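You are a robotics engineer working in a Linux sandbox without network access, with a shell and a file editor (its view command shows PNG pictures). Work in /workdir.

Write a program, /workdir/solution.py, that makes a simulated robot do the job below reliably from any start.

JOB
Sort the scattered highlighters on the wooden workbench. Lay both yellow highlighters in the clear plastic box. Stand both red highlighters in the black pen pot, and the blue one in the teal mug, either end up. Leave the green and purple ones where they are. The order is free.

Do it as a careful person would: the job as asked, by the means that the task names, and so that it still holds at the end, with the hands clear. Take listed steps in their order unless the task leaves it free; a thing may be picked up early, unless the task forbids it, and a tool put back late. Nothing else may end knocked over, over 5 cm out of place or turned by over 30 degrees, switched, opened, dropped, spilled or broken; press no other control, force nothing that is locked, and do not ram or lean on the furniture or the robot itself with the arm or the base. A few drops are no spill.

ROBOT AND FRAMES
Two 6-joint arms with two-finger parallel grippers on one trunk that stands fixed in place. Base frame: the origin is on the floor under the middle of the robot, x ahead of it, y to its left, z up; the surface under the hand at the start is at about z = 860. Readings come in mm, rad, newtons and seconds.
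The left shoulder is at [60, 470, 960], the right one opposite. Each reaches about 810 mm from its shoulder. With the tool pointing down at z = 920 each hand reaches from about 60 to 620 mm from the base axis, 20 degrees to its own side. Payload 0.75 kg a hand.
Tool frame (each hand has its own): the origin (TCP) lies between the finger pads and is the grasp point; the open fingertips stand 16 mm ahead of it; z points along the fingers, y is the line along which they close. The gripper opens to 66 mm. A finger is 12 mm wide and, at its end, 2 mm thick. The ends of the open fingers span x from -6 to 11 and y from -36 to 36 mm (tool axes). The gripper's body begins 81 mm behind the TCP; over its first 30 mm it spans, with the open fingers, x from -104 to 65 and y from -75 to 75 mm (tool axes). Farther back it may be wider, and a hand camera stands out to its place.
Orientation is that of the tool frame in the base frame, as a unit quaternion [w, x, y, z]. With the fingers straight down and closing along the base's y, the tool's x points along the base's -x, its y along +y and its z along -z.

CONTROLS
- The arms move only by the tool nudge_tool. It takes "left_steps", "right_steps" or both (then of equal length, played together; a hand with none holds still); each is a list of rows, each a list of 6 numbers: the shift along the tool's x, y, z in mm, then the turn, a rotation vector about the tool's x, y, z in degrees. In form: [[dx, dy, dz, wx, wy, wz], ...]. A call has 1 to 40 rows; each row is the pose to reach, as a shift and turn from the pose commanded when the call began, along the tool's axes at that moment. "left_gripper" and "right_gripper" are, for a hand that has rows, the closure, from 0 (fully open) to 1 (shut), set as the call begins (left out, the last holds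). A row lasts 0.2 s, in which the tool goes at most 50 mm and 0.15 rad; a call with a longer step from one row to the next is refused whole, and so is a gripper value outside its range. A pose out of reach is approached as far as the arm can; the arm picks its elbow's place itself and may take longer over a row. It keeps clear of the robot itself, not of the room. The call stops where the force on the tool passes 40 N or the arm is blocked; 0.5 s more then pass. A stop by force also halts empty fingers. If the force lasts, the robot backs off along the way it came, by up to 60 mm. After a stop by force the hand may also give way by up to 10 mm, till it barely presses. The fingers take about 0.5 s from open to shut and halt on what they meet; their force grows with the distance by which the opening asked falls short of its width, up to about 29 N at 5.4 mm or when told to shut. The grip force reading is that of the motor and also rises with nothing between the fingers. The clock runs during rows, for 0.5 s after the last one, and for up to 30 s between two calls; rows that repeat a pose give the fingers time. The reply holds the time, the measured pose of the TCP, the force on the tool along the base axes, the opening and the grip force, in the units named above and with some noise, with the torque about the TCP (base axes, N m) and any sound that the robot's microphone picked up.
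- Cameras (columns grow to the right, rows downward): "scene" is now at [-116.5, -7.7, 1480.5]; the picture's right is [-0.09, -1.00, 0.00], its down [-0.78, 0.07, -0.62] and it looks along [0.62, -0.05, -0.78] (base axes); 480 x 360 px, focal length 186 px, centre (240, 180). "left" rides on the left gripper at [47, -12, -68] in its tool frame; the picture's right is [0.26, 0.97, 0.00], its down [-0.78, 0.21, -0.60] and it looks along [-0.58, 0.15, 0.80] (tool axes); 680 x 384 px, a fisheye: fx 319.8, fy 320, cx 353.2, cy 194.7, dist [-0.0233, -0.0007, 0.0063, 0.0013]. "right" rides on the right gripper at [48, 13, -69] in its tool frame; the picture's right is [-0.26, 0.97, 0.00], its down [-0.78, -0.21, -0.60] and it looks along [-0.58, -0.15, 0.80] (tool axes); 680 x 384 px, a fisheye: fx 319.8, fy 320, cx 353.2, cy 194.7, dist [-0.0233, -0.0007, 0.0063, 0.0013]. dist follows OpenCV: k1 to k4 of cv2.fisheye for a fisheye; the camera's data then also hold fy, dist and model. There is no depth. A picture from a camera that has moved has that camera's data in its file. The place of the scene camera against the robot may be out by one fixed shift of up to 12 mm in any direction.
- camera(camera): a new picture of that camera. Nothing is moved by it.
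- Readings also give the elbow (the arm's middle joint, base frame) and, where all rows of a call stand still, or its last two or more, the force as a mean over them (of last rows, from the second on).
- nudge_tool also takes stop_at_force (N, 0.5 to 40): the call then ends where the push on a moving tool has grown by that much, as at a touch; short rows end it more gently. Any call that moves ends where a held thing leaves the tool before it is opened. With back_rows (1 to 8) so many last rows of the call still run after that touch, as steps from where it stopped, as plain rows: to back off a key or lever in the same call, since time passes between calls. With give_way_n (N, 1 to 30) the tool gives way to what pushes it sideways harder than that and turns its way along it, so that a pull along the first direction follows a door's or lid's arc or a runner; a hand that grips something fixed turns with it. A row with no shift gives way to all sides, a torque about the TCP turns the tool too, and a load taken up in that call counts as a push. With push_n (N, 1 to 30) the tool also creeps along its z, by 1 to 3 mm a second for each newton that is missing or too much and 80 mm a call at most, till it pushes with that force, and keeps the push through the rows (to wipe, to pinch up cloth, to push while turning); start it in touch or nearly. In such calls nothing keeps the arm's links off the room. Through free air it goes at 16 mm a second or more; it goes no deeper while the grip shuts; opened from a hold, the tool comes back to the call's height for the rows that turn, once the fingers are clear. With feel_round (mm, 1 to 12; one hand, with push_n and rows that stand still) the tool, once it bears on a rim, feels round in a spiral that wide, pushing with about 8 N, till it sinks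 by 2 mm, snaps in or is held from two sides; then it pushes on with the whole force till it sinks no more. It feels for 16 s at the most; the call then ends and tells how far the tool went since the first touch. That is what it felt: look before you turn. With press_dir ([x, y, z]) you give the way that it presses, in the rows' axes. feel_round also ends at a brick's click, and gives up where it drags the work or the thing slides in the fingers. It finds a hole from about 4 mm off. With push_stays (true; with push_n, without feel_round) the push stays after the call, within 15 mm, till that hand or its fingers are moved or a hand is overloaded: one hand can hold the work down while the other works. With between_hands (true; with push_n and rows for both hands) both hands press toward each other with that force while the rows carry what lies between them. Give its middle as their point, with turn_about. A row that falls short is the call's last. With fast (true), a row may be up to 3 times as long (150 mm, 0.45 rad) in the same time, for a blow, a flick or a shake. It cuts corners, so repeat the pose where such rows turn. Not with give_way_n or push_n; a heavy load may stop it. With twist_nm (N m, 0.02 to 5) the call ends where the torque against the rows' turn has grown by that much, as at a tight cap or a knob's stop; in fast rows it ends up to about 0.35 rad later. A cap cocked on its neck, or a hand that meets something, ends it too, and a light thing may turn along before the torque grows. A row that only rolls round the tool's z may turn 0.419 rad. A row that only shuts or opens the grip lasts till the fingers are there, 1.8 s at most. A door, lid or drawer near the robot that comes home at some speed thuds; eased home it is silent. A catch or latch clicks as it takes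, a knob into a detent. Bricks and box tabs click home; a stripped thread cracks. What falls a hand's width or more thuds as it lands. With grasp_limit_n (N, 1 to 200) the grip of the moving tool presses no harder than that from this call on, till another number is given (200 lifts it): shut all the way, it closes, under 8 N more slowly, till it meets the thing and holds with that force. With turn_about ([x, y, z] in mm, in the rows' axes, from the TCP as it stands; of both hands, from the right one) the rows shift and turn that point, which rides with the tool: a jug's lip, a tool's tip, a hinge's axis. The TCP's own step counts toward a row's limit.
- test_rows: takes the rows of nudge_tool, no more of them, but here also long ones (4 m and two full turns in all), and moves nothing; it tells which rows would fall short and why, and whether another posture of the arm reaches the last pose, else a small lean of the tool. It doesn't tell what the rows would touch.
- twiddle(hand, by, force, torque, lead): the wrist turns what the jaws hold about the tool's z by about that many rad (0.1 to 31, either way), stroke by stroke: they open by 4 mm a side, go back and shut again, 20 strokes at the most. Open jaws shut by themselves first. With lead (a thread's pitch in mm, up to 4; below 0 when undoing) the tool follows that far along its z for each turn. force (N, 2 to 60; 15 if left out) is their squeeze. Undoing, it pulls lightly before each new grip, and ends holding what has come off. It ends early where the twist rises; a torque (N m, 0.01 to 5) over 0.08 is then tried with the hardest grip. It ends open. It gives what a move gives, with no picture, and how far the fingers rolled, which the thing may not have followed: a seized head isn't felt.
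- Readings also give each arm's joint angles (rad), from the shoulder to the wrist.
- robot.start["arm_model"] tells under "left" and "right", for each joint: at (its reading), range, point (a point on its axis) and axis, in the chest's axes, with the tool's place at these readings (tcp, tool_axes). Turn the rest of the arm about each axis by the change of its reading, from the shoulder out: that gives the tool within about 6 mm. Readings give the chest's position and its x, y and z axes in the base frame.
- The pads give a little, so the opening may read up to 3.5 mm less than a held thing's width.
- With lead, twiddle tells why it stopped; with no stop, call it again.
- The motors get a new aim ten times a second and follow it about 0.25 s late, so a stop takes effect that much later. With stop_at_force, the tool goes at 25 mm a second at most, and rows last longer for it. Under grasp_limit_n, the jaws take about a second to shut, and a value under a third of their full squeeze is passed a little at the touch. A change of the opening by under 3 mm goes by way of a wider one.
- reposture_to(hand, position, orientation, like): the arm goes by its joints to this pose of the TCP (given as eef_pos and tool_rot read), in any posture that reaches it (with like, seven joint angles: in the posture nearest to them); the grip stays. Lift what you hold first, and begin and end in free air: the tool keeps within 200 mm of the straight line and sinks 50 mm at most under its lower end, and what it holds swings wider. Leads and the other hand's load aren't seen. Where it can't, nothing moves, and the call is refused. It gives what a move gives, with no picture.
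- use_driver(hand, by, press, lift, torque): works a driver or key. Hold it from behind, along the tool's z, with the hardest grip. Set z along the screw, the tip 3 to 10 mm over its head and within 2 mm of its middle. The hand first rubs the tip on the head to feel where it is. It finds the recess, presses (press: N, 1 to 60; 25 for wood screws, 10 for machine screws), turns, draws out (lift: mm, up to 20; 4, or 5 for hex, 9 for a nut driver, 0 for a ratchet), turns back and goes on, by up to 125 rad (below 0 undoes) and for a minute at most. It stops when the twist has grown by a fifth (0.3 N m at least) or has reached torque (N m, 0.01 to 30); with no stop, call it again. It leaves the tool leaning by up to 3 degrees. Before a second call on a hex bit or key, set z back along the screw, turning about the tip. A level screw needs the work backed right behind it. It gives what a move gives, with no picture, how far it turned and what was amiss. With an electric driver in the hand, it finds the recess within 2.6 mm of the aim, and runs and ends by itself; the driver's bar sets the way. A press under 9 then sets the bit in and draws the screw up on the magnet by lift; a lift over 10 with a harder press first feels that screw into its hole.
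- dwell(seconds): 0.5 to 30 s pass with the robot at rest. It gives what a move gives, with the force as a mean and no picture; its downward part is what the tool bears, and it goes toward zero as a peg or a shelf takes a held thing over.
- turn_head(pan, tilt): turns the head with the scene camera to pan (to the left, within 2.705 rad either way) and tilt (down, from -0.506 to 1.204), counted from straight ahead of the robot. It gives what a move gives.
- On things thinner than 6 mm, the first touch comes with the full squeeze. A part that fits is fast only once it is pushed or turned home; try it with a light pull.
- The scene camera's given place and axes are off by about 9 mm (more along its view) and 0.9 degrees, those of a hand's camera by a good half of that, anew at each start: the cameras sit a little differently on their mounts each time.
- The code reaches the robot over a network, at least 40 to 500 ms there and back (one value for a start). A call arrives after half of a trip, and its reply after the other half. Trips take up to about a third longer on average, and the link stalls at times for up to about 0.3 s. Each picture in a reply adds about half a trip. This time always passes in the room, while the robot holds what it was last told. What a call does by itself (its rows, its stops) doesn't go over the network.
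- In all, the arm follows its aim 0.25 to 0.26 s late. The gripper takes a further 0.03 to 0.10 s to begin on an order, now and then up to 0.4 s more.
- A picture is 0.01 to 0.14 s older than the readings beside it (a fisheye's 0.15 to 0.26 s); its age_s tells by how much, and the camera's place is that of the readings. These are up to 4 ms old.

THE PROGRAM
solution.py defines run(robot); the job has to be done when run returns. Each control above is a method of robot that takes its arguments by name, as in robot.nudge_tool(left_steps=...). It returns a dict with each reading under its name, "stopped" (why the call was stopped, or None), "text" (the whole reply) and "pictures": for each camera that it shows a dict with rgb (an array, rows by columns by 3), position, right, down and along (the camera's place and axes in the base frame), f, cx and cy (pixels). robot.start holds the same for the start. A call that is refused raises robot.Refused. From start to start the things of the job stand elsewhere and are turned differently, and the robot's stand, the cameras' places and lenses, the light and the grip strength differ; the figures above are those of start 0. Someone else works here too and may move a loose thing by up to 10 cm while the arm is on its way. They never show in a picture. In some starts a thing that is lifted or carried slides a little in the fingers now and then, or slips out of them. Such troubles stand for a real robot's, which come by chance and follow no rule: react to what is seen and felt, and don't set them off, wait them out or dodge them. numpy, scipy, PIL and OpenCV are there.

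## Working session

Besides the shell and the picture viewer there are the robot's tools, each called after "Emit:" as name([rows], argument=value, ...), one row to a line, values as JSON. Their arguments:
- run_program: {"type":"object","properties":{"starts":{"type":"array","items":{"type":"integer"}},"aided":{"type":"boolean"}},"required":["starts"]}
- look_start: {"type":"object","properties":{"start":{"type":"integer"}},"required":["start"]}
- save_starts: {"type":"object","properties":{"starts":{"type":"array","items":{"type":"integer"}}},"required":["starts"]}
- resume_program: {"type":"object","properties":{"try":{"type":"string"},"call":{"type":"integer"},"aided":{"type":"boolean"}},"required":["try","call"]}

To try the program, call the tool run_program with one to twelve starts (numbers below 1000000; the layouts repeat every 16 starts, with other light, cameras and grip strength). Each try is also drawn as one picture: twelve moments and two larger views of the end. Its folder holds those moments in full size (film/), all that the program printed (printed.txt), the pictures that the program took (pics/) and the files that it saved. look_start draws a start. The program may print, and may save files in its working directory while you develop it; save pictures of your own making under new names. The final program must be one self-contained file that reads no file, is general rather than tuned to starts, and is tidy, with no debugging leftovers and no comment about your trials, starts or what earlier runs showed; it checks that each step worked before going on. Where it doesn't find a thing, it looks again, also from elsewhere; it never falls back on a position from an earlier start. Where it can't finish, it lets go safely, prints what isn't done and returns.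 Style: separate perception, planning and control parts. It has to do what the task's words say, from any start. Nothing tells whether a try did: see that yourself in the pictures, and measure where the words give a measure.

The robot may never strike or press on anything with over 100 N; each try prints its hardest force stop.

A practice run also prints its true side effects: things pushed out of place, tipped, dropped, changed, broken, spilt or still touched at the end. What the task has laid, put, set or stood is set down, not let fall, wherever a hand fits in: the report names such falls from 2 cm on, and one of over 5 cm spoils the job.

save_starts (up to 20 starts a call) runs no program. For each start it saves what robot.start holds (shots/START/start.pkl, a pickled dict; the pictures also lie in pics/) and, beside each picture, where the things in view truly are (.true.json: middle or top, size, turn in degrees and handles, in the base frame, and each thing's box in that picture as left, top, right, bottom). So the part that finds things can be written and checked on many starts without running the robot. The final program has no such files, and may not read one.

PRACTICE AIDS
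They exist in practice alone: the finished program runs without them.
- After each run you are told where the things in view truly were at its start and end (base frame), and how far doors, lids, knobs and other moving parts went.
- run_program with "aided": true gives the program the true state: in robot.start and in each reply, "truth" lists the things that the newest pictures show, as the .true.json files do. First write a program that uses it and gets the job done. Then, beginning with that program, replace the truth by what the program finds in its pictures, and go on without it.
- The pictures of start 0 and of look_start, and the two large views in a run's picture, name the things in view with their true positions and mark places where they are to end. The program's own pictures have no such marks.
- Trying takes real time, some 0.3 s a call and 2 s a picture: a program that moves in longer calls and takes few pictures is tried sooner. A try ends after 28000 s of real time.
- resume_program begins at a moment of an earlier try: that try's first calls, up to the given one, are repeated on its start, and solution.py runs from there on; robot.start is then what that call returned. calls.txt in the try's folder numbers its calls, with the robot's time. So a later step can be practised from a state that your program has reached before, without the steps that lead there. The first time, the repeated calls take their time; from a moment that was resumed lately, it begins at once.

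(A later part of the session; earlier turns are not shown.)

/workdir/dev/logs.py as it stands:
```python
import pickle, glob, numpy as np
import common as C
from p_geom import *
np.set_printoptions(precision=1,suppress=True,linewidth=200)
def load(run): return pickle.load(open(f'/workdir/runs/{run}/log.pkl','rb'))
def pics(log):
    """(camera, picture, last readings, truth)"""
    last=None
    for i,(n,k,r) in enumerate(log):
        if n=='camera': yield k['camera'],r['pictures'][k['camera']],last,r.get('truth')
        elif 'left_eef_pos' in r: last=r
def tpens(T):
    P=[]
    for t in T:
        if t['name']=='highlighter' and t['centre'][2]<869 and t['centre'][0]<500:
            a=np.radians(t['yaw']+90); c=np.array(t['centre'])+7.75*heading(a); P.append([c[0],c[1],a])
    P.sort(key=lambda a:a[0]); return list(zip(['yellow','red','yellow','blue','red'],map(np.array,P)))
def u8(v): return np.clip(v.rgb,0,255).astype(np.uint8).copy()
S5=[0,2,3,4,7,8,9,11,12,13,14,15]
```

```bash
cd /workdir/dev && cat p_geom.py p_kin.py p_view.py
```

```text
import itertools

import cv2
import numpy as np
from scipy.optimize import least_squares
from scipy.spatial.transform import Rotation

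# ----------------------------------------------------------------------------
# The things of the job and the hand (mm)
# ----------------------------------------------------------------------------
BENCH_Z = 860.0
PEN_LENGTH, PEN_RADIUS = 144.5, 7.0
PEN_Z = BENCH_Z + PEN_RADIUS
UP = np.array([0.0, 0.0, 1.0])
SIDES = ("left", "right")
RANDOM = np.random.default_rng(0)


def note(*a):  #DEV
    print(*[np.round(np.asarray(x, float), 2).tolist() if isinstance(x, (np.ndarray, float, np.floating)) else x for x in a], file=NOTES, flush=True)  #DEV
NOTES = open("notes.txt", "w")  #DEV
def unit(v):
    v = np.asarray(v, float)
    return v / np.maximum(np.linalg.norm(v, axis=-1, keepdims=True), 1e-12)


def rot(vector):
    """Rotation matrix (or a stack of them) of a rotation vector."""
    v = np.asarray(vector, float)
    angle = np.linalg.norm(v, axis=-1)[..., None, None] + 1e-12
    k = np.cross(v[..., None, :], -np.eye(3)) / angle
    return np.eye(3) + np.sin(angle) * k + (1 - np.cos(angle)) * k @ k


def rot_vector(matrix):
    return Rotation.from_matrix(matrix).as_rotvec()


def from_quaternion(q):
    return Rotation.from_quat([q[1], q[2], q[3], q[0]]).as_matrix()


def heading(angle):
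    """Level unit vector (or a stack of them) at this azimuth."""
    return np.stack([np.cos(angle), np.sin(angle), np.zeros_like(angle, float)], -1)


def flat(x, z):
    return np.stack([x, np.zeros_like(x), z], -1)


def best_of(cost, bounds, first=6000, rounds=7):
    """Parameters of least cost within bounds, by sampling and then varying the best samples."""
    low, high = bounds.T
    x = RANDOM.uniform(low, high, (first, len(low)))
    costs = cost(x)
    for step in 0.16 * 0.72 ** np.arange(rounds):
        keep = np.argsort(costs)[:25]
        varied = np.repeat(x[keep], 14, 0)
        change = RANDOM.normal(size=varied.shape) * (RANDOM.random(varied.shape) < 0.6)
        varied = np.clip(varied + change * step * (high - low), low, high)
        x, costs = np.concatenate([x[keep], varied]), np.concatenate([costs[keep], cost(varied)])
    return x[[costs.argmin()]], costs.min()
from p_geom import *
# ----------------------------------------------------------------------------
# The arms' kinematics
# ----------------------------------------------------------------------------
LEAST_ELBOW_BEND, LEAST_WRIST_BEND, JOINT_RESERVE = 0.28, 0.30, 0.07


def about(axis, angle):
    """Rotation (or a stack of them) about the base's x, y or z axis, given as 0, 1 or 2."""
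    angle = np.asarray(angle, float)
    i, j = (axis + 1) % 3, (axis + 2) % 3
    R = np.zeros(angle.shape + (3, 3))
    R[..., axis, axis] = 1
    R[..., i, i] = R[..., j, j] = np.cos(angle)
    R[..., j, i] = np.sin(angle)
    R[..., i, j] = -np.sin(angle)
    return R


def turned(R, vectors):
    return (R @ np.asarray(vectors, float)[..., None])[..., 0]


def inverted(R):
    return np.swapaxes(R, -1, -2)


class ArmModel:
    """One arm: a pan, two pitches and a roll-pitch-roll wrist. Poses are pairs (R, p).

    `error` is what the readings don't tell: six joint offsets, then turn and shift of the
    arm's stand, then turn and shift of the hand camera on its mount.
    """

    SPREAD = np.r_[np.radians([1.5, 0.5, 0.5, 6, 2, 3] + [0.6] * 3), [7] * 3,
                   np.radians([0.6] * 3), [6] * 3]

    def __init__(self, start, side):
        model = start["arm_model"][side]
        shoulder, elbow, wrist = np.array(model["point"], float)[[1, 3, 5]]
        self.outward = np.sign(shoulder[1])
        self.sign = np.array([1, 0, 0, 1, 0, 1]) * (np.sign(model["axis"][0][2]) - 1) + 1
        self.shoulder = shoulder + start["chest position"]
        self.upper, self.fore, self.hand = np.linalg.norm(
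            [elbow - shoulder, wrist - elbow, model["tcp"] - wrist], axis=1)
        forward = heading(self.sign[0] * model["at"][0]) @ (elbow - shoulder)
        self.crook = np.arctan2(forward, (elbow - shoulder)[2]) - model["at"][1]
        self.low, self.high = np.array(model["range"], float)[[0, 1, 3, 4, 5, 6]].T
        self.low += JOINT_RESERVE
        self.high -= JOINT_RESERVE
        self.low[[2, 4]] = self.crook + LEAST_ELBOW_BEND, LEAST_WRIST_BEND
        self.error = np.zeros(len(self.SPREAD))

    def read_links(self, q):
        """Elbow, wrist and tool orientation as the motors would report them."""
        pan = about(2, q[..., 0])
        elbow = self.shoulder + self.upper * (pan @ about(1, q[..., 1] + self.crook))[..., 2]
        fore = pan @ about(1, q[..., 1] + q[..., 2])
        R = fore @ about(2, q[..., 3]) @ about(1, q[..., 4]) @ about(2, q[..., 5])
        return elbow, elbow + self.fore * fore[..., 2], R

    def read_pose(self, q):
        _, wrist, R = self.read_links(q)
        return R, wrist + self.hand * R[..., 2]

    def read_joints(self, R, p):
        """Inverse of read_pose, elbow up; out of reach the elbow comes out straight."""
        x, y, z = np.moveaxis(p - self.hand * R[..., 2] - self.shoulder, -1, 0)
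        pan, out = np.arctan2(y, x), np.hypot(x, y)
        cosine = (out ** 2 + z ** 2 - self.upper ** 2 - self.fore ** 2) / (2 * self.upper * self.fore)
        bend = np.arccos(np.clip(cosine, -1, 1))
        rise = np.arctan2(out, z) - np.arctan2(self.fore * np.sin(bend),
                                               self.upper + self.fore * np.cos(bend))
        W = inverted(about(2, pan) @ about(1, rise + bend)) @ R
        return np.stack([pan, rise - self.crook, bend + self.crook,
                         np.arctan2(W[..., 1, 2], W[..., 0, 2]),
                         np.arccos(np.clip(W[..., 2, 2], -1, 1)),
                         np.arctan2(W[..., 2, 1], -W[..., 2, 0])], -1)

    def pose(self, q, error=None):
        """True pose of the tool at these joint readings."""
        error = self.error if error is None else error
        R, p = self.read_pose(q + error[:6])
        stand = rot(error[6:9])
        return stand @ R, (p - self.shoulder) @ stand.T + self.shoulder + error[9:12]

    def joints(self, R, p):
        """Joint readings at which the tool truly has this pose."""
        stand = rot(self.error[6:9])
        p = (p - self.shoulder - self.error[9:12]) @ stand + self.shoulder
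        q = self.read_joints(stand.T @ R, p) - self.error[:6]
        return (q + np.pi) % (2 * np.pi) - np.pi

    def reserve(self, q):
        """Least angle to a joint's limit; below zero the pose can't be reached."""
        return np.minimum(q - self.low, self.high - q).min(-1)

    def camera_pose(self, q, mount, error=None):
        """True pose of the hand camera, whose reported pose in the tool frame is `mount`."""
        error = self.error if error is None else error
        R, p = self.pose(q, error)
        return R @ rot(error[12:15]) @ mount[0], p + turned(R, mount[1] + error[15:18])


def tool_down(azimuth, tilt=0.0):
    """Fingers down, the tool's -x toward the azimuth, then swung that way by tilt (degrees)."""
    return about(2, np.radians(azimuth)) @ about(1, np.pi - np.radians(tilt))
from p_kin import *
# ----------------------------------------------------------------------------
# Perception: pictures and what is found in them
# ----------------------------------------------------------------------------
WOOD_RGB = np.array([190.0, 140.0, 85.0], np.float32)
COLOURS = {  # hue from, hue to (degrees), least saturation; with the wood as white balance
    "red": (338, 372, 0.42), "yellow": (41, 58, 0.45), "green": (70, 150, 0.38),
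    "teal": (155, 183, 0.40), "blue": (187, 209, 0.30), "purple": (248, 315, 0.27)}
PEN_COLOURS = ("red", "yellow", "blue", "green", "purple")


def disc(size):
    return cv2.getStructuringElement(cv2.MORPH_ELLIPSE, (size, size))


class View:
    """One picture with its lens and the best known pose (R, t) of its camera."""

    def __init__(self, name, picture):
        self.name = name
        self.f = np.array([picture["f"], picture.get("fy", picture["f"])])
        self.centre = np.array([picture["cx"], picture["cy"]]) - 0.5
        self.fisheye = picture.get("model") == "fisheye"
        self.dist = picture.get("dist")
        axes = np.stack([picture["right"], picture["down"], picture["along"]], 1)
        self.R = self.given_R = Rotation.from_matrix(axes).as_matrix()
        self.t = self.given_t = np.array(picture["position"], float)
        self.rgb = self._balance(np.asarray(picture["rgb"], np.float32))
        self.hsv = cv2.cvtColor(self.rgb / 255, cv2.COLOR_RGB2HSV)
        self.framed = self._framed()
        self.hidden = self._hidden()

    def _balance(self, rgb):
        if self.fisheye:
            rgb = cv2.GaussianBlur(rgb, (0, 0), 0.7)
        h, s, v = cv2.split(cv2.cvtColor(rgb / 255, cv2.COLOR_RGB2HSV))
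        wood = (h > 15) & (h < 46) & (s > 0.3) & (v > 0.15)
        return rgb * (WOOD_RGB / np.median(rgb[wood], 0)) if wood.sum() > 500 else rgb

    def _framed(self):
        """Pixels well inside the picture and the fisheye's image circle."""
        rows, columns = np.indices(self.rgb.shape[:2])
        framed = np.zeros(rows.shape, bool)
        framed[3:-3, 3:-3] = True
        if self.fisheye:
            framed &= np.hypot(columns - self.centre[0], rows - self.centre[1]) < 1.07 * self.f[0]
        return framed

    def _hidden(self):
        """Pixels on or beside dark things, such as the robot's parts, or out of the frame."""
        dark = ((self.hsv[..., 2] < 0.40) & (self.hsv[..., 1] < 0.55)) | (self.hsv[..., 2] < 0.15)
        dark = cv2.morphologyEx(dark.astype(np.uint8), cv2.MORPH_OPEN, disc(9 if self.fisheye else 3))
        return (cv2.dilate(dark, disc(9 if self.fisheye else 5)) > 0) | ~self.framed

    def mask(self, colour):
        low, high, saturation = COLOURS[colour]
        h, s, v = cv2.split(self.hsv)
        mask = ((h - low) % 360 < high - low) & (s > saturation) & (v > 0.22)
        if colour == "yellow":  # green blurs into the wood as yellow
            mask &= cv2.dilate(self.mask("green"), disc(5)) == 0
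        return mask.astype(np.uint8)

    def _bend(self, angle):
        return 1 + sum(k * angle ** (2 * i + 2) for i, k in enumerate(self.dist))

    def lens_rays(self, pixels):
        """Unit rays of pixels (column, row) in the camera's own frame."""
        xy = (np.asarray(pixels, float) - self.centre) / self.f
        radius = np.linalg.norm(xy, axis=-1, keepdims=True) + 1e-12
        angle = np.arctan(radius)
        if self.fisheye:
            for _ in range(6):
                angle = radius / self._bend(angle)
        return np.concatenate([np.sin(angle) * xy / radius, np.cos(angle)], -1)

    def lens_pixels(self, points):
        """Pixels of points given in the camera's own frame."""
        radius = np.linalg.norm(points[..., :2], axis=-1, keepdims=True) + 1e-9
        angle = np.minimum(np.arctan2(radius, points[..., 2:]), 1.45)
        spread = angle * self._bend(angle) if self.fisheye else np.tan(angle)
        return self.centre + self.f * spread * points[..., :2] / radius

    def pixels(self, points):
        return self.lens_pixels((np.asarray(points, float) - self.t) @ self.R)

    def on_level(self, lens_rays, z):
        """Where rays meet the level plane at height z."""
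        rays = lens_rays @ self.R.T
        return self.t + rays * (z - self.t[2]) / np.minimum(rays[..., 2:], -0.02)

    def sample(self, image, points, outside=0):
        """Values of an image of this view at a 2-D array of points in the room."""
        pixels = self.pixels(points).astype(np.float32)
        return cv2.remap(image.astype(np.float32), pixels, None, cv2.INTER_LINEAR,
                         borderValue=(outside,) * 4)


class Streak:
    """A lying highlighter, or a part of one, in a view: rays to both ends of its axis.

    An end is free if it is the highlighter's own end, not the edge of something before it.
    """

    def __init__(self, colour, rays, free):
        self.colour, self.rays, self.free = colour, rays, np.array(free)


def find_streaks(view):
    streaks = []
    for colour in PEN_COLOURS:
        mask = view.mask(colour)
        if view.fisheye:
            mask = cv2.morphologyEx(mask, cv2.MORPH_OPEN, disc(3))
        joined = cv2.morphologyEx(mask, cv2.MORPH_CLOSE, disc(9 if view.fisheye else 3))
        count, labels, stats, _ = cv2.connectedComponentsWithStats(joined)
        for label in range(1, count):
            if stats[label, cv2.CC_STAT_AREA] >= (80 if view.fisheye else 10):
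                blob = labels == label
                if mask[blob].mean() > 0.6:
                    streaks.append(measure_streak(view, colour, np.argwhere(blob)[:, ::-1]))
    return [streak for streak in streaks if streak]


def measure_streak(view, colour, pixels):
    """The streak of a coloured blob, or None if it hasn't a lying highlighter's shape."""
    rays = view.lens_rays(pixels)
    points = view.on_level(rays, PEN_Z)
    distance, height = np.linalg.norm(points - view.t, axis=1), view.t[2] - PEN_Z
    if distance.max() > 5 * height:
        return None
    area = distance ** 3 * (1 if view.fisheye else rays[:, 2] ** 3)
    middle = np.average(points, 0, area)
    axis = np.linalg.eigh(np.cov(points.T, aweights=area))[1][:, -1]
    along = (points - middle) @ axis
    across = (points - middle) @ unit(np.cross(axis, middle - view.t))
    length, width = np.ptp(along), np.sqrt(12 * np.average(across ** 2, weights=area))
    if not (35 < length < 230 and 6 < width < 23 and length > 3 * width):
        return None
    ends, free = [], []
    for sign in (-1, 1):
        reach = (sign * along).max()
        tip = sign * along > reach - 3 - distance / view.f[0]
        free.append(not view.hidden[pixels[tip, 1], pixels[tip, 0]].any())
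        overhang = 4.5 * abs((middle + sign * reach * axis - view.t) @ axis) / height
        ends.append(middle + sign * (reach - overhang) * axis)
    if not view.fisheye:  # a few pixels across, its middle is surer than its ends
        whole = abs(length - PEN_LENGTH) < 27 and all(free)
        free = [whole, whole]
        if whole:
            ends = (np.mean(ends, 0) + middle) / 2 + np.outer([-0.5, 0.5], axis) * PEN_LENGTH
    return Streak(colour, unit(np.array(ends) - view.t) @ view.R, free)
```

```bash
cd /workdir/dev && cat p_calib.py p_cont.py; cat t_plan.py; ls /workdir/runs
```

```text
from p_view import *
# ----------------------------------------------------------------------------
# Perception: calibration of arms and cameras on the lying highlighters
# ----------------------------------------------------------------------------
FINGERTIP_CORNERS = np.array([[7.7, -33.8, 16.0], [7.7, 33.8, 16.0]])  # tool frame, fully open


class Pen:
    """A highlighter (or a stack of candidates for one), given by its middle and its axis."""

    def __init__(self, colour, middle, axis):
        self.colour, self.middle, self.axis = colour, np.array(middle, float), unit(axis)

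    @classmethod
    def lying(cls, colour, x, y, azimuth):
        return cls(colour, [x, y, PEN_Z], heading(azimuth))

    @property
    def place(self):
        return np.r_[self.middle[:2], np.arctan2(self.axis[1], self.axis[0])]

    def __getitem__(self, index):
        return Pen(self.colour, self.middle[index], self.axis[index])

    def points(self, along):
        """Points on the axis at these distances from the middle."""
        return self.middle[..., None, :] + np.asarray(along)[:, None] * self.axis[..., None, :]

    def moved(self, R, p):
        return Pen(self.colour, p + turned(R, self.middle), turned(R, self.axis))

    def distance(self, points):
        """Signed distance to the surface."""
        points, reach = points - self.middle, PEN_LENGTH / 2 - PEN_RADIUS
        nearest = np.clip(points @ self.axis, -reach, reach)[..., None] * self.axis
        return np.linalg.norm(points - nearest, axis=-1) - PEN_RADIUS

    def offset(self, other):
        """How far the ends of two highlighters lie apart, whichever way round."""
        shift, axis = other.middle - self.middle, other.axis * np.sign(other.axis @ self.axis)
        swing = (axis - self.axis) * PEN_LENGTH / 2
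        return max(np.linalg.norm(shift + swing), np.linalg.norm(shift - swing))


def whole_pens(view):
    """The lying highlighters that a view shows from end to end."""
    pens = []
    for streak in find_streaks(view):
        a, b = view.on_level(streak.rays, PEN_Z)
        if streak.free.all() and abs(np.linalg.norm(b - a) - PEN_LENGTH) < 14:
            pens.append(Pen(streak.colour, (a + b) / 2, b - a))
    return pens


def sighting_error(R, t, rays, free, places):
    """Angles (as vectors) by which rays to streak ends miss highlighters lying at `places`."""
    rays = turned(R, rays)
    axis = heading(places[..., 2])
    middle = places * [1, 1, 0] + PEN_Z * UP
    hit = t + rays * (PEN_Z - t[..., 2:]) / np.minimum(rays[..., 2:], -0.05)
    along = ((hit - middle) * axis).sum(-1)
    half = PEN_LENGTH / 2
    along = np.where(free, np.sign(along) * half, np.clip(along, -half, half))
    return unit(middle + along[..., None] * axis - t) - rays


def find_fingertips(views):
    """Rays to the corners of the open fingertips, which stand still in a hand camera's views."""
    zoom, view = 4, views[0]
    still = np.percentile([v.rgb[..., 0] for v in views], 75, axis=0).astype(np.float32)
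    still = cv2.resize(still, None, fx=zoom, fy=zoom, interpolation=cv2.INTER_CUBIC)
    dark = (np.argwhere(still < 105)[:, ::-1] + 0.5) / zoom - 0.5
    corners = []
    for corner in FINGERTIP_CORNERS:
        points = np.array([corner - [3, 0, 0], corner * [0.65, 1.08, 0]])
        tip, behind = view.lens_pixels((points - view.mount[1]) @ view.mount[0])
        near = dark[np.linalg.norm(dark - tip, axis=1) < 75]
        if len(near) < 3:
            return None
        corners.append(near[np.argsort(near @ (unit(tip - behind) + [0, -1]))[-3:]].mean(0))
    return view.lens_rays(corners)


class Calibration:
    """Fits the errors of both arms and all cameras so that all views agree on the bench."""

    SCENE_SPREAD = np.r_[np.radians([1.0] * 3), [10] * 3]
    PEN_SPREAD = np.array([40, 40, 0.3])
    PIXEL = {"left": 1 / 320, "right": 1 / 320, "scene": 1 / 400}  # noise of a ray (rad)

    def __init__(self, models):
        self.models = models
        self.errors = {side: model.error for side, model in models.items()}
        self.errors["scene"] = np.zeros(6)
        self.fingertips = {}

    def view(self, name, picture, q=None):
        """The view of a picture; q holds the joint readings of the arm that took it."""
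        view = View(name, picture)
        if name in self.models:
            R, p = self.models[name].read_pose(q)
            view.q, view.mount = q, (R.T @ view.given_R, R.T @ (view.given_t - p))
        self.correct([view])
        return view

    def correct(self, views):
        for view in views:
            R, t = self._cameras(view.name, [view], self.errors[view.name])
            view.R, view.t = R[0], t[0]

    def _cameras(self, name, views, error):
        if name in self.models:
            mounts = [np.array(part) for part in zip(*(view.mount for view in views))]
            return self.models[name].camera_pose(np.array([v.q for v in views]), mounts, error)
        return (rot(error[:3]) @ [view.given_R for view in views],
                error[3:] + [view.given_t for view in views])

    def _match(self, name, views, pens, gate):
        """Streak ends, each with the highlighter it fits within the gate, and the misfit of all."""
        self.correct(views)
        ends, misfit = [], 0.0
        for number, view in enumerate(views):
            for streak in view.streaks:
                alike = [i for i, pen in enumerate(pens) if pen.colour == streak.colour]
                if alike:
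                    places = np.array([pens[i].place for i in alike])[:, None]
                    miss = sighting_error(view.R, view.t, streak.rays, streak.free, places)
                    miss = np.linalg.norm(miss, axis=-1) / self.PIXEL[name] / gate
                    miss = (miss.min(1) + np.minimum(miss.max(1), 1.5)) / 2
                    misfit += min(miss.min(), 1)
                    if miss.min() < 1:
                        ends += [(number, alike[miss.argmin()], ray, free)
                                 for ray, free in zip(streak.rays, streak.free)]
        return [np.array(column) for column in zip(*ends)], misfit

    def _fingertip_error(self, name, mount, error):
        if self.fingertips.get(name) is None:
            return np.zeros(0)
        rays = self.fingertips[name] @ (rot(error[12:15]) @ mount[0]).T
        return (unit(FINGERTIP_CORNERS - mount[1] - error[15:18]) - rays).ravel()

    def _adjust(self, views, pens, gate):
        """One robust least-squares fit of the cameras in `views` and of the highlighters."""
        sightings = {name: self._match(name, views[name], pens, gate)[0] for name in views}
        spreads = [ArmModel.SPREAD if name in self.models else self.SCENE_SPREAD for name in views]
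        cuts = np.cumsum([len(spread) for spread in spreads])
        first_places = np.array([pen.place for pen in pens])

        def unpack(x):
            *parts, shifts = np.split(x, cuts)
            return ({name: part * spread for name, part, spread in zip(views, parts, spreads)},
                    first_places + shifts.reshape(-1, 3) * self.PEN_SPREAD)

        def residuals(x):
            errors, places = unpack(x)
            misses = []
            for name, error in errors.items():
                if sightings[name]:
                    view, pen, rays, free = sightings[name]
                    R, t = self._cameras(name, views[name], error)
                    miss = sighting_error(R[view], t[view], rays, free, places[pen])
                    misses.append(miss.ravel() / self.PIXEL[name])
                if name in self.models:
                    miss = self._fingertip_error(name, views[name][0].mount, error)
                    misses.append(miss / self.PIXEL[name])
            misses, scale = np.concatenate(misses), gate / 4
            return np.r_[np.sign(misses) * scale * np.sqrt(np.log1p((misses / scale) ** 2)), x]

        start = [self.errors[name] / spread for name, spread in zip(views, spreads)]
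        start = np.concatenate(start + [np.zeros(first_places.size)])
        errors, places = unpack(least_squares(residuals, start, ftol=1e-3, max_nfev=15).x)
        for name, error in errors.items():
            self.errors[name][:] = error
        return [Pen.lying(pen.colour, *place) for pen, place in zip(pens, places)]

    def _fit_arm(self, side, views, pens):
        """A first fit of one arm, begun from several forearm rolls as that offset is the largest."""
        views = {name: views[name] for name in (side, "scene")}
        fits = []
        for roll in np.radians([0, -8, 8]):
            for name in views:
                self.errors[name][:] = 0
            self.errors[side][3], fitted = roll, pens
            for gate in (50, 28, 14):
                fitted = self._adjust(views, fitted, gate)
            fits.append((self._match(side, views[side], fitted, 10)[1], self.errors[side].copy()))
        self.errors[side][:] = min(fits, key=lambda fit: fit[0])[1]

    def fit(self, views, pens):
        """Calibrate on views (listed by camera) of highlighters at about these places.

        Returns the highlighters where they truly lie and the share of streaks that they explain.
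        """
        everything = sum(views.values(), [])
        for view in everything:
            view.streaks = find_streaks(view)
        for side in self.models:
            self.fingertips[side] = find_fingertips(views[side])
            self._fit_arm(side, views, pens)
        for gate in (40, 20, 10, 7):
            self.correct(everything)
            for view in everything:
                view.streaks = find_streaks(view)
            pens = self._adjust(views, pens, gate)
        self.correct(everything)
        agreement = min(1 - self._match(side, views[side], pens, 10)[1]
                        / max(sum(len(view.streaks) for view in views[side]), 1)
                        for side in self.models)
        return pens, agreement
from p_calib import *
# ----------------------------------------------------------------------------
# Perception: the containers
# ----------------------------------------------------------------------------
def wall_distance(beside, above):
    """Distance to a wall from a point that far beside its face and above its top."""
    return np.where((beside > 0) & (above > 0), np.hypot(beside, above), np.maximum(beside, above))


def band(values, low, high):
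    """Weights, summing to one, of the cells whose value lies between the bounds."""
    weight = np.clip(np.minimum(values - low, high - values) / 2 + 0.5, 0, 1)
    return weight / weight.sum()


def ridges(view, channel, points, cell):
    """Bright (+1) and dark (-1) lines of a colour channel, seen on a level grid of points."""
    image = view.sample(np.log(view.rgb[..., channel] + 12), points)
    fine, broad = (cv2.GaussianBlur(image, (0, 0), sigma / cell) for sigma in (1.5, 6))
    return np.tanh((fine - broad) / 0.08)


class Container:
    """An upright container at `place` (x, y, azimuth), found by matching its outline."""

    SURE = 0.47  # least score of a match

    def __init__(self):
        self.forget()

    def forget(self):
        self.place, self.contents = None, []
        self.usual_score = -1.0  # in the scene camera, with the hands out of the way
        self.in_sight = False

    def shift_to(self, place):  #DEV
        return np.linalg.norm(place[:2] - self.place[:2]) + 75 * abs(np.sin(place[2] - self.place[2]))  #DEV

    @property
    def foot(self):
        return np.r_[self.place[:2], BENCH_Z]

    def local(self, points):
        return np.moveaxis((points - self.foot) @ about(2, self.place[2]), -1, 0)

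    def move_to(self, place, view):
        """Take a new place, as found in this view; the contents go along."""
        if self.contents:
            turn = about(2, (place[2] - self.place[2] + np.pi / 2) % np.pi - np.pi / 2)
            shift = np.r_[place[:2], BENCH_Z] - turn @ self.foot
            self.contents = [pen.moved(turn, shift) for pen in self.contents]
        self.place = place

    def match(self, views, centre, span, cell, azimuths):
        """The best place within a span of the centre, and its score for each view that sees it."""
        rim = int(self.EXTENT / cell)
        count = (np.asarray(span) / cell).astype(int) + rim
        x, y = np.meshgrid(*(np.arange(-n, n + 1) * cell for n in count), indexing="ij")
        grid = np.stack([x + centre[0], y + centre[1], np.zeros_like(x)], -1)
        evidence = np.mean([self.evidence(view, grid, cell) for view in views], 0)
        x, y = np.meshgrid(*[np.arange(-rim, rim + 1) * cell] * 2, indexing="ij")
        best = (-np.inf, None)
        for azimuth in azimuths:
            c, s = np.cos(azimuth), np.sin(azimuth)
            score = sum(cv2.matchTemplate(image.astype(np.float32), weights.astype(np.float32),
                                          cv2.TM_CCORR)
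                        for image, weights in zip(evidence, self.outline(c * x + s * y, c * y - s * x)))
            i, j = np.unravel_index(score.argmax(), score.shape)
            if score[i, j] > best[0]:
                best = (score[i, j], np.r_[grid[i + rim, j + rim, :2], azimuth])
        return best[1], best[0]

    def refine(self, views, place, span=8):
        return self.match(views, place, (span, span), 1.0, place[2] + self.FINE_TURNS)

    def search(self, views, centre, span):
        return self.refine(views, self.match(views, centre, span, 2.5, self.COARSE_TURNS)[0])


class Box(Container):
    NAME = "plastic box"
    HALF, CORNER, FLANGE, TAPER = np.array([87.0, 66.0]), 12.0, 7.0, 0.137
    TOP, FLOOR, EXTENT = BENCH_Z + 66, BENCH_Z + 4, 120
    COARSE_TURNS, FINE_TURNS = np.radians(np.arange(0, 180, 4)), np.radians(np.arange(-4, 4.1, 1))

    def beyond_rim(self, x, y):
        return wall_distance(np.abs(x) - self.HALF[0] + self.CORNER,
                             np.abs(y) - self.HALF[1] + self.CORNER) - self.CORNER

    def evidence(self, view, grid, cell):
        rim = grid + (self.TOP - 1) * UP
        clear = view.sample(~view.hidden, rim)
        milky = (view.hsv[..., 1] < 0.36) & ((view.hsv[..., 0] - 300) % 360 < 130)
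        return [ridges(view, 2, rim, cell) * clear, (2 * view.sample(milky, rim) - 1) * clear]

    def outline(self, x, y):
        out = self.beyond_rim(x, y)
        return [0.55 * band(out, -self.FLANGE, 0) - 0.25 * band(out, 1, 6), 0.2 * band(out, -99, 0)]

    def hull(self):
        corners = np.array([[1, 1], [1, -1], [-1, -1], [-1, 1]]) * self.HALF
        rim = np.linspace(corners, np.roll(corners, 1, 0), 6).reshape(-1, 2)
        points = np.r_[np.insert(rim, 2, self.TOP - BENCH_Z, 1), np.insert(0.85 * rim, 2, 0, 1)]
        return self.foot + turned(about(2, self.place[2]), points)

    def surrounds(self, point):
        return self.beyond_rim(*self.local(point)[:2]) < 0

    def distance(self, points):
        """Signed distance to the walls."""
        x, y, z = self.local(points)
        above, out = z + BENCH_Z - self.TOP, self.beyond_rim(x, y)
        inside = -out - self.FLANGE + self.TAPER * np.minimum(above, 0)
        return wall_distance(np.maximum(out, inside), above)


class Cup(Container):
    """A round container for standing highlighters."""

    EXTENT, COARSE_TURNS, FINE_TURNS = 55, np.zeros(1), np.zeros(1)

    def hull(self):
        ring = self.foot + (self.OUTER + 2) * heading(np.radians(np.arange(0, 360, 20)))
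        return np.r_[ring, ring + (self.TOP - BENCH_Z) * UP]

    def surrounds(self, point):
        return np.hypot(*self.local(point)[:2]) < self.OUTER

    def distance(self, points):
        """Signed distance to the wall."""
        radius = np.hypot(points[..., 0] - self.place[0], points[..., 1] - self.place[1])
        beside = np.maximum(radius - self.OUTER, self.INNER - radius)
        return wall_distance(beside, points[..., 2] - self.TOP)


class Pot(Cup):
    NAME = "pen pot"
    INNER, OUTER, TOP, FLOOR = 37.0, 40.0, BENCH_Z + 98, BENCH_Z + 4

    def evidence(self, view, grid, cell):
        rim, base = grid + (self.TOP - 4) * UP, grid + BENCH_Z * UP
        dark = np.clip((105 - view.rgb[..., 0]) / 25, -1, 1)
        return [-ridges(view, 0, rim, cell) * view.sample(view.framed, rim),
                view.sample(dark * view.framed, base)]

    def outline(self, x, y):
        radius = np.hypot(x, y)
        return [0.4 * band(radius, 36.5, 40.5) - 0.2 * band(radius, 43, 49),
                0.2 * band(radius, -9, 36) - 0.2 * band(radius, 44, 52)]


class Mug(Cup):
    NAME = "mug"
    INNER, OUTER, TOP, FLOOR = 35.0, 39.0, BENCH_Z + 95, BENCH_Z + 7
    HANDLE_REACH, HANDLE_TOP = 77.0, BENCH_Z + 91
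    SURE = 0.32

    def __init__(self):
        super().__init__()
        self.handle = np.zeros(0)  # the azimuths at which the handle may be

    def evidence(self, view, grid, cell):
        teal = 2.0 * view.mask("teal") - 1
        white = 2.0 * (view.hsv[..., 1] < 0.33) - 1
        return [view.sample(white * ~view.hidden, grid + self.TOP * UP),
                view.sample(teal * ~view.hidden, grid + (BENCH_Z + 3) * UP)]

    def outline(self, x, y):
        radius = np.hypot(x, y)
        return [0.25 * band(radius, 20, 35) - 0.25 * band(radius, 39, 47),
                0.3 * band(radius, 20, 37) - 0.2 * band(radius, 42, 50)]

    def move_to(self, place, view):
        """Also keep the azimuth at which the handle shows, or else all in line with the body."""
        super().move_to(place, view)
        azimuths = np.radians(np.arange(0, 360, 10))
        bow = np.array([[58, 85], [69, 74], [73, 58], [69, 42], [60, 30]])
        points = self.foot + heading(azimuths)[:, None] * bow[:, :1] + UP * bow[:, 1:]
        aside = np.abs((points - self.foot) @ unit(np.cross(self.foot - view.t, UP)))
        hue = view.hsv[..., 0]
        teal = cv2.dilate(((hue > 75) & (hue < 190)).astype(np.uint8), disc(3))
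        score = np.where(aside > self.OUTER + 6, view.sample(teal, points), 0.55).mean(1)
        self.handle = azimuths[score > score.max() - 0.12]

    def distance(self, points):
        """Signed distance to the wall and the handle."""
        distance = super().distance(points)
        if len(self.handle):
            x, y = points[..., 0] - self.place[0], points[..., 1] - self.place[1]
            turns = np.radians(np.arange(360))[:, None] - self.handle
            apart = np.arccos(np.cos(turns)).min(1)[np.degrees(np.arctan2(y, x)).astype(int)]
            radius = np.hypot(x, y)
            beside = np.maximum.reduce([radius * apart - 9, radius - self.HANDLE_REACH,
                                        self.INNER - radius])
            distance = np.minimum(distance, wall_distance(beside, points[..., 2] - self.HANDLE_TOP))
        return distance
from logs import *
from p_plan import *
import time,sys
def world(s):
    T=C.truth(s); Ks=[]
    for K in (Box(),Pot(),Mug()):
        t=[t for t in T if t['name']==K.NAME][0]; K.place=np.r_[t['centre'][:2],np.radians(t['yaw']+90)]
        if K.NAME=='mug': K.place[:2]-=19*heading(np.radians(t['yaw']))[:2]; K.handle=np.radians([t['yaw']])
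        Ks.append(K)
    t=[t for t in T if t['name']=='highlighter' and t['centre'][2]>869][0]; u=heading(np.radians(t['yaw']+90))
    Ks[0].contents=[Pen('purple',np.array(t['centre'])+7.75*u,u)]
    return Ks,[Pen.lying(c,*p) for c,p in tpens(T)]
np.set_printoptions(precision=2)
if __name__=='__main__':
  for s in map(int,sys.argv[1:]):
    st=C.load(s); M={k:ArmModel(st,k) for k in SIDES}; Ks,pens=world(s)
    for pen in list(pens):
        K=Ks[['yellow','red','blue'].index(pen.colour)]; ob=Ks+pens+sum((k.contents for k in Ks),[]); t=time.time()
        pick=Pick(pen,ob); ob=pick.obstacles
        place=Lay(K,ob) if pen.colour=='yellow' else Stand(K,ob,pen.colour=='red' and not K.contents)
        R={k:plan_transfer(M[k],pick,place) for k in SIDES}; k=min(R,key=lambda k:R[k][0]); c,x=R[k]
        c2,y=plan_place(M[k],place,pick.hold(x)[0]); p=place.pen(y)[0,-1]; p.colour=pen.colour
        if pen.colour=='yellow' and y[0,5]<12: p.middle[2]=871
        K.contents.append(p); pens.remove(pen)
        print(s,pen.colour[0],k[0],[round(float(r[0])) for r in R.values()],'%.1f'%c2,np.sign(x[0,:2]).astype(int),x[0,2:],y[0],'t%.1f'%(time.time()-t),flush=True)
002_start5
003_start5
004_start1
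004_start10
004_start5
004_start6
005_start0
005_start11
005_start12
005_start13
005_start14
005_start15
005_start2
005_start3
005_start4
005_start7
005_start8
005_start9
006_start0
006_start2
007_start1
007_start2
007_start3
007_start4
007_start5
007_start6
008_start10
008_start11
008_start12
008_start13
008_start14
008_start15
008_start7
008_start8
008_start9
009_start8
010_start8
011_start8
012_start8
013_start8
014_start8
```

```bash
cd /workdir/runs; ls 008_start8 008_start8/film; grep -h -E "^(place Lay|contents plastic|plan yellow)" 008_start*/notes.txt | cut -c1-220 | head -90
```

```text
008_start8:
calls.txt
film.png
looks.pkl
notes.txt
printed.txt
solution.py
contents plastic box [('purple', [572.0, -45.0, 874.0], [0.24, 0.97, 0.0])]
plan yellow [381.18, -13.31, 1.63] right 4.58 [[0.83, 0.76, 0.3, 31.07, -0.02]]
place Lay 4.29 [[0.75, 0.01, -33.0, -0.15, -0.29, 12.93, 0.28, -0.18]]
contents plastic box [('purple', [572.0, -45.0, 874.0], [0.22, 0.98, 0.0]), ('yellow', [591.0, -48.0, 874.0], [0.18, 0.98, 0.0])]
plan yellow [308.57, -22.85, 1.67] right 5.11 [[-0.97, -0.72, 0.16, 0.31, -0.0]]
place Lay 4.89 [[1.0, 2.08, -7.54, 0.54, -0.41, 18.36, -0.03, -0.06]]
contents plastic box [('purple', [572.0, -48.0, 874.0], [0.23, 0.97, 0.0]), ('yellow', [560.0, -44.0, 874.0], [-0.42, 0.91, 0.0]), ('yellow', [592.0, -49.0, 874.0], [0.18, 0.98, 0.0])]
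contents plastic box [('purple', [528.0, 23.0, 874.0], [-0.99, 0.11, 0.0])]
plan yellow [374.49, -11.26, 1.63] left 2.19 [[-0.96, 0.23, 0.39, 16.09, 0.02]]
place Lay 1.39 [[0.54, 0.19, -20.77, -0.29, -0.26, 7.5, -0.15, -0.17]]
contents plastic box [('purple', [531.0, 23.0, 874.0], [-0.99, 0.1, 0.0]), ('yellow', [535.0, -10.0, 874.0], [-0.98, 0.2, 0.0])]
plan yellow [301.95, -20.71, 1.67] left 5.19 [[-0.86, 0.89, 0.48, -7.69, 0.02]]
place Lay 4.51 [[0.89, -0.02, -8.84, -0.3, -0.22, 16.58, -0.17, -0.13]]
contents plastic box [('purple', [528.0, 29.0, 874.0], [-0.99, 0.14, 0.0]), ('yellow', [534.0, -14.0, 874.0], [-0.99, 0.11, 0.0]), ('yellow', [531.0, 5.0, 874.0], [-0.99, 0.14, 0.0])]
contents plastic box [('purple', [560.0, -41.0, 874.0], [-0.98, 0.2, 0.0])]
plan yellow [378.39, -61.43, 1.64] right 5.0 [[0.37, -0.54, 0.12, 20.81, -0.02]]
place Lay 4.3 [[0.42, 0.01, -0.54, -0.21, 0.34, 9.89, 0.05, 0.5]]
contents plastic box [('purple', [559.0, -42.0, 874.0], [-0.97, 0.25, 0.0]), ('yellow', [558.0, -58.0, 874.0], [-0.97, 0.23, 0.0])]
plan yellow [305.71, -71.6, 1.67] right 5.21 [[0.92, 1.0, 0.21, 24.27, 0.01]]
place Lay 5.2 [[0.82, 0.01, -12.82, -0.23, 0.23, 15.89, 0.07, 0.48]]
contents plastic box [('purple', [562.0, -30.0, 874.0], [-0.97, 0.26, 0.0]), ('yellow', [556.0, -74.0, 874.0], [-0.96, 0.27, 0.0]), ('yellow', [558.0, -55.0, 874.0], [-0.97, 0.24, 0.0])]
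contents plastic box [('purple', [560.0, -22.0, 874.0], [-0.96, 0.28, 0.0])]
plan yellow [373.92, -5.12, 1.65] right 5.29 [[0.17, 0.32, 0.2, 33.59, 0.03]]
place Lay 4.21 [[-0.91, 0.0, -26.9, 0.17, 0.5, 13.05, 0.16, 0.15]]
contents plastic box [('purple', [560.0, -22.0, 874.0], [-0.96, 0.28, 0.0]), ('yellow', [564.0, 19.0, 874.0], [1.0, 0.06, 0.0])]
plan yellow [301.51, -15.8, 1.68] right 6.21 [[0.96, 0.6, 0.39, 14.46, 0.05]]
place Lay 4.81 [[-0.01, 0.26, -16.94, 0.16, 0.38, 16.16, 0.19, 0.25]]
contents plastic box [('purple', [560.0, -22.0, 874.0], [-0.96, 0.28, 0.0]), ('yellow', [564.0, 22.0, 874.0], [1.0, 0.03, 0.0]), ('yellow', [565.0, 6.0, 874.0], [-1.0, 0.04, 0.0])]
contents plastic box [('purple', [567.0, -93.0, 874.0], [-0.98, 0.22, 0.0])]
plan yellow [378.28, -57.96, 1.64] right 2.62 [[0.31, -0.85, 0.04, 20.83, 0.01]]
place Lay 1.91 [[0.23, 0.01, 12.12, -0.34, 0.34, 6.54, 0.07, 0.45]]
contents plastic box [('purple', [568.0, -93.0, 874.0], [-0.98, 0.21, 0.0]), ('yellow', [566.0, -65.0, 874.0], [-0.94, 0.35, 0.0])]
plan yellow [305.73, -68.19, 1.68] right 4.75 [[0.35, -0.6, 0.02, 20.66, -0.0]]
place Lay 4.38 [[0.81, -0.13, 4.53, -0.33, 0.37, 16.71, 0.02, 0.5]]
contents plastic box [('purple', [566.0, -106.0, 874.0], [-0.95, 0.3, 0.0]), ('yellow', [563.0, -83.0, 874.0], [-0.89, 0.46, 0.0]), ('yellow', [564.0, -66.0, 874.0], [-0.91, 0.43, 0.0])]
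contents plastic box [('purple', [554.0, 0.0, 874.0], [-1.0, 0.03, 0.0])]
plan yellow [376.07, -3.26, 1.65] right 4.98 [[0.24, 0.05, 0.34, 6.77, -0.02]]
place Lay 4.14 [[0.64, -0.03, 1.71, -0.22, 0.34, 14.22, -0.05, 0.48]]
contents plastic box [('purple', [554.0, 1.0, 874.0], [-0.99, 0.13, 0.0]), ('yellow', [558.0, -18.0, 874.0], [-0.99, 0.12, 0.0])]
plan yellow [303.72, -14.48, 1.69] left 5.81 [[-0.79, 0.2, 0.25, 32.55, -0.01]]
place Lay 5.83 [[0.91, -0.37, -24.7, -0.16, -0.52, 15.25, -0.13, -0.28]]
contents plastic box [('purple', [553.0, 2.0, 874.0], [-0.99, 0.12, 0.0]), ('yellow', [557.0, -16.0, 874.0], [-0.99, 0.11, 0.0]), ('yellow', [562.0, -56.0, 874.0], [0.99, 0.12, 0.0])]
contents plastic box [('purple', [542.0, -10.0, 874.0], [0.22, 0.98, 0.0])]
plan yellow [377.74, -11.25, 1.63] left 4.85 [[-0.99, -0.7, 0.26, 16.47, -0.05]]
place Lay 3.03 [[-0.54, 0.0, 0.99, -0.22, 0.34, 11.92, -0.3, 0.16]]
contents plastic box [('purple', [541.0, -11.0, 874.0], [0.21, 0.98, 0.0]), ('yellow', [524.0, -11.0, 874.0], [0.18, 0.98, 0.0])]
plan yellow [305.13, -21.06, 1.67] right 5.78 [[0.93, -1.0, 0.19, 38.28, -0.0]]
place Lay 4.59 [[0.2, 0.09, -33.82, -0.15, -0.32, 11.89, -0.17, -0.08]]
contents plastic box [('purple', [541.0, -12.0, 874.0], [0.24, 0.97, 0.0]), ('yellow', [561.0, -11.0, 874.0], [0.18, 0.98, 0.0]), ('yellow', [525.0, -11.0, 874.0], [0.19, 0.98, 0.0])]
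contents plastic box [('purple', [561.0, 51.0, 874.0], [0.07, 1.0, 0.0])]
plan yellow [372.17, 90.08, 1.64] left 4.12 [[0.16, -0.19, 0.21, 14.75, -0.04]]
place Lay 2.64 [[-0.48, -1.36, -5.0, -0.32, 0.42, 10.41, -0.18, 0.1]]
contents plastic box [('purple', [559.0, 37.0, 874.0], [0.08, 1.0, 0.0]), ('yellow', [585.0, 39.0, 874.0], [0.14, 0.99, 0.0])]
plan yellow [299.72, 79.89, 1.68] left 5.28 [[-0.81, -0.27, 0.3, 13.12, -0.0]]
place Lay 4.73 [[-0.3, -1.52, 0.5, -0.28, 0.37, 17.51, -0.28, 0.15]]
contents plastic box [('purple', [559.0, 52.0, 874.0], [0.09, 1.0, 0.0]), ('yellow', [574.0, 41.0, 874.0], [0.1, 0.99, 0.0]), ('yellow', [593.0, 38.0, 874.0], [0.12, 0.99, 0.0])]
contents plastic box [('purple', [561.0, -81.0, 874.0], [0.19, 0.98, 0.0])]
plan yellow [374.79, -10.16, 1.64] right 4.74 [[0.94, -0.13, 0.19, 18.49, 0.0]]
place Lay 4.69 [[0.45, 1.73, 6.72, 0.53, -0.24, 18.31, -0.01, -0.09]]
contents plastic box [('purple', [564.0, -57.0, 874.0], [0.17, 0.99, 0.0]), ('yellow', [527.0, -88.0, 874.0], [-0.37, 0.93, 0.0])]
plan yellow [302.42, -20.45, 1.68] right 4.86 [[0.6, -0.59, 0.23, -10.5, 0.02]]
place Lay 4.74 [[0.67, 4.35, -6.92, 0.51, -0.31, 18.5, 0.04, -0.06]]
contents plastic box [('purple', [568.0, -86.0, 874.0], [0.21, 0.98, 0.0]), ('yellow', [529.0, -81.0, 874.0], [-0.09, 1.0, 0.0]), ('yellow', [511.0, -84.0, 874.0], [-0.17, 0.99, 0.0])]ls: cannot access '008_start8/film': No such file or directory
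```

```bash
cd /workdir; cat shots/8/pics/000_scene.true.json | head -c 3500; ls shots/8 shots/8/pics; ls runs/014_start8/pics | tail
```

```text
{"time_s": 0.0, "things": [{"name": "highlighter", "centre": [376.0, 84.0, 867.0], "size": [14.0, 14.0, 129.0], "yaw": 5.0, "tilt": 89, "foot_top_z": [856.0, 878.0], "box": [241, 172, 265, 177]}, {"name": "plastic box", "centre": [578.0, 40.0, 893.0], "size": [132.0, 174.0, 66.0], "yaw": -172.0, "tilt": 0, "foot_top_z": [860.0, 926.0], "box": [247, 123, 287, 152]}, {"name": "highlighter", "centre": [303.0, 74.0, 867.0], "size": [14.0, 14.0, 129.0], "yaw": 5.0, "tilt": 89, "foot_top_z": [856.0, 878.0], "box": [241, 187, 266, 192]}, {"name": "highlighter", "centre": [344.0, 274.0, 867.0], "size": [14.0, 14.0, 129.0], "yaw": -5.0, "tilt": 89, "foot_top_z": [856.0, 878.0], "box": [195, 171, 218, 178]}, {"name": "pen pot", "centre": [605.0, 308.0, 909.0], "size": [80.0, 80.0, 98.0], "yaw": 132.0, "tilt": 0, "foot_top_z": [860.0, 958.0], "box": [200, 112, 220, 139]}, {"name": "highlighter", "centre": [425.0, 264.0, 867.0], "size": [14.0, 14.0, 129.0], "yaw": 5.0, "tilt": 89, "foot_top_z": [856.0, 878.0], "box": [203, 158, 225, 163]}, {"name": "highlighter", "centre": [420.0, -76.0, 867.0], "size": [14.0, 14.0, 129.0], "yaw": -10.0, "tilt": 89, "foot_top_z": [856.0, 878.0], "box": [282, 168, 306, 177]}, {"name": "mug", "centre": [509.0, -174.0, 907.0], "size": [116.0, 78.0, 95.0], "yaw": 73.0, "tilt": 0, "foot_top_z": [860.0, 955.0], "handles": [[525.0, -123.0, 915.0]], "box": [303, 138, 335, 167]}, {"name": "highlighter cap", "centre": [296.0, 129.0, 870.0], "size": [16.0, 20.0, 48.0], "yaw": 5.0, "tilt": 89, "foot_top_z": [857.0, 883.0], "box": [228, 186, 241, 190]}, {"name": "highlighter cap", "centre": [373.0, 140.0, 870.0], "size":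 [16.0, 20.0, 48.0], "yaw": 5.0, "tilt": 89, "foot_top_z": [857.0, 883.0], "box": [230, 170, 242, 175]}, {"name": "highlighter cap", "centre": [347.0, 330.0, 870.0], "size": [16.0, 20.0, 48.0], "yaw": -5.0, "tilt": 89, "foot_top_z": [857.0, 883.0], "box": [184, 169, 196, 174]}, {"name": "highlighter cap", "centre": [427.0, -21.0, 870.0], "size": [16.0, 20.0, 48.0], "yaw": -10.0, "tilt": 89, "foot_top_z": [857.0, 883.0], "box": [270, 165, 283, 171]}, {"name": "highlighter cap", "centre": [423.0, 320.0, 870.0], "size": [16.0, 20.0, 48.0], "yaw": 5.0, "tilt": 89, "foot_top_z": [857.0, 883.0], "box": [192, 156, 203, 161]}, {"name": "highlighter cap", "centre": [562.0, -10.0, 874.0], "size": [16.0, 20.0, 48.0], "yaw": 175.0, "tilt": 89, "foot_top_z": [861.0, 887.0]}, {"name": "highlighter", "centre": [564.0, 46.0, 871.0], "size": [14.0, 14.0, 129.0], "yaw": 175.0, "tilt": 89, "foot_top_z": [860.0, 882.0]}]}shots/8:
pics
start.pkl

shots/8/pics:
000_left.json
000_left.png
000_left.true.json
000_right.json
000_right.png
000_right.true.json
000_scene.json
000_scene.png
000_scene.true.json
086_scene.json
086_scene.png
089_left.json
089_left.png
091_left.json
091_left.png
```

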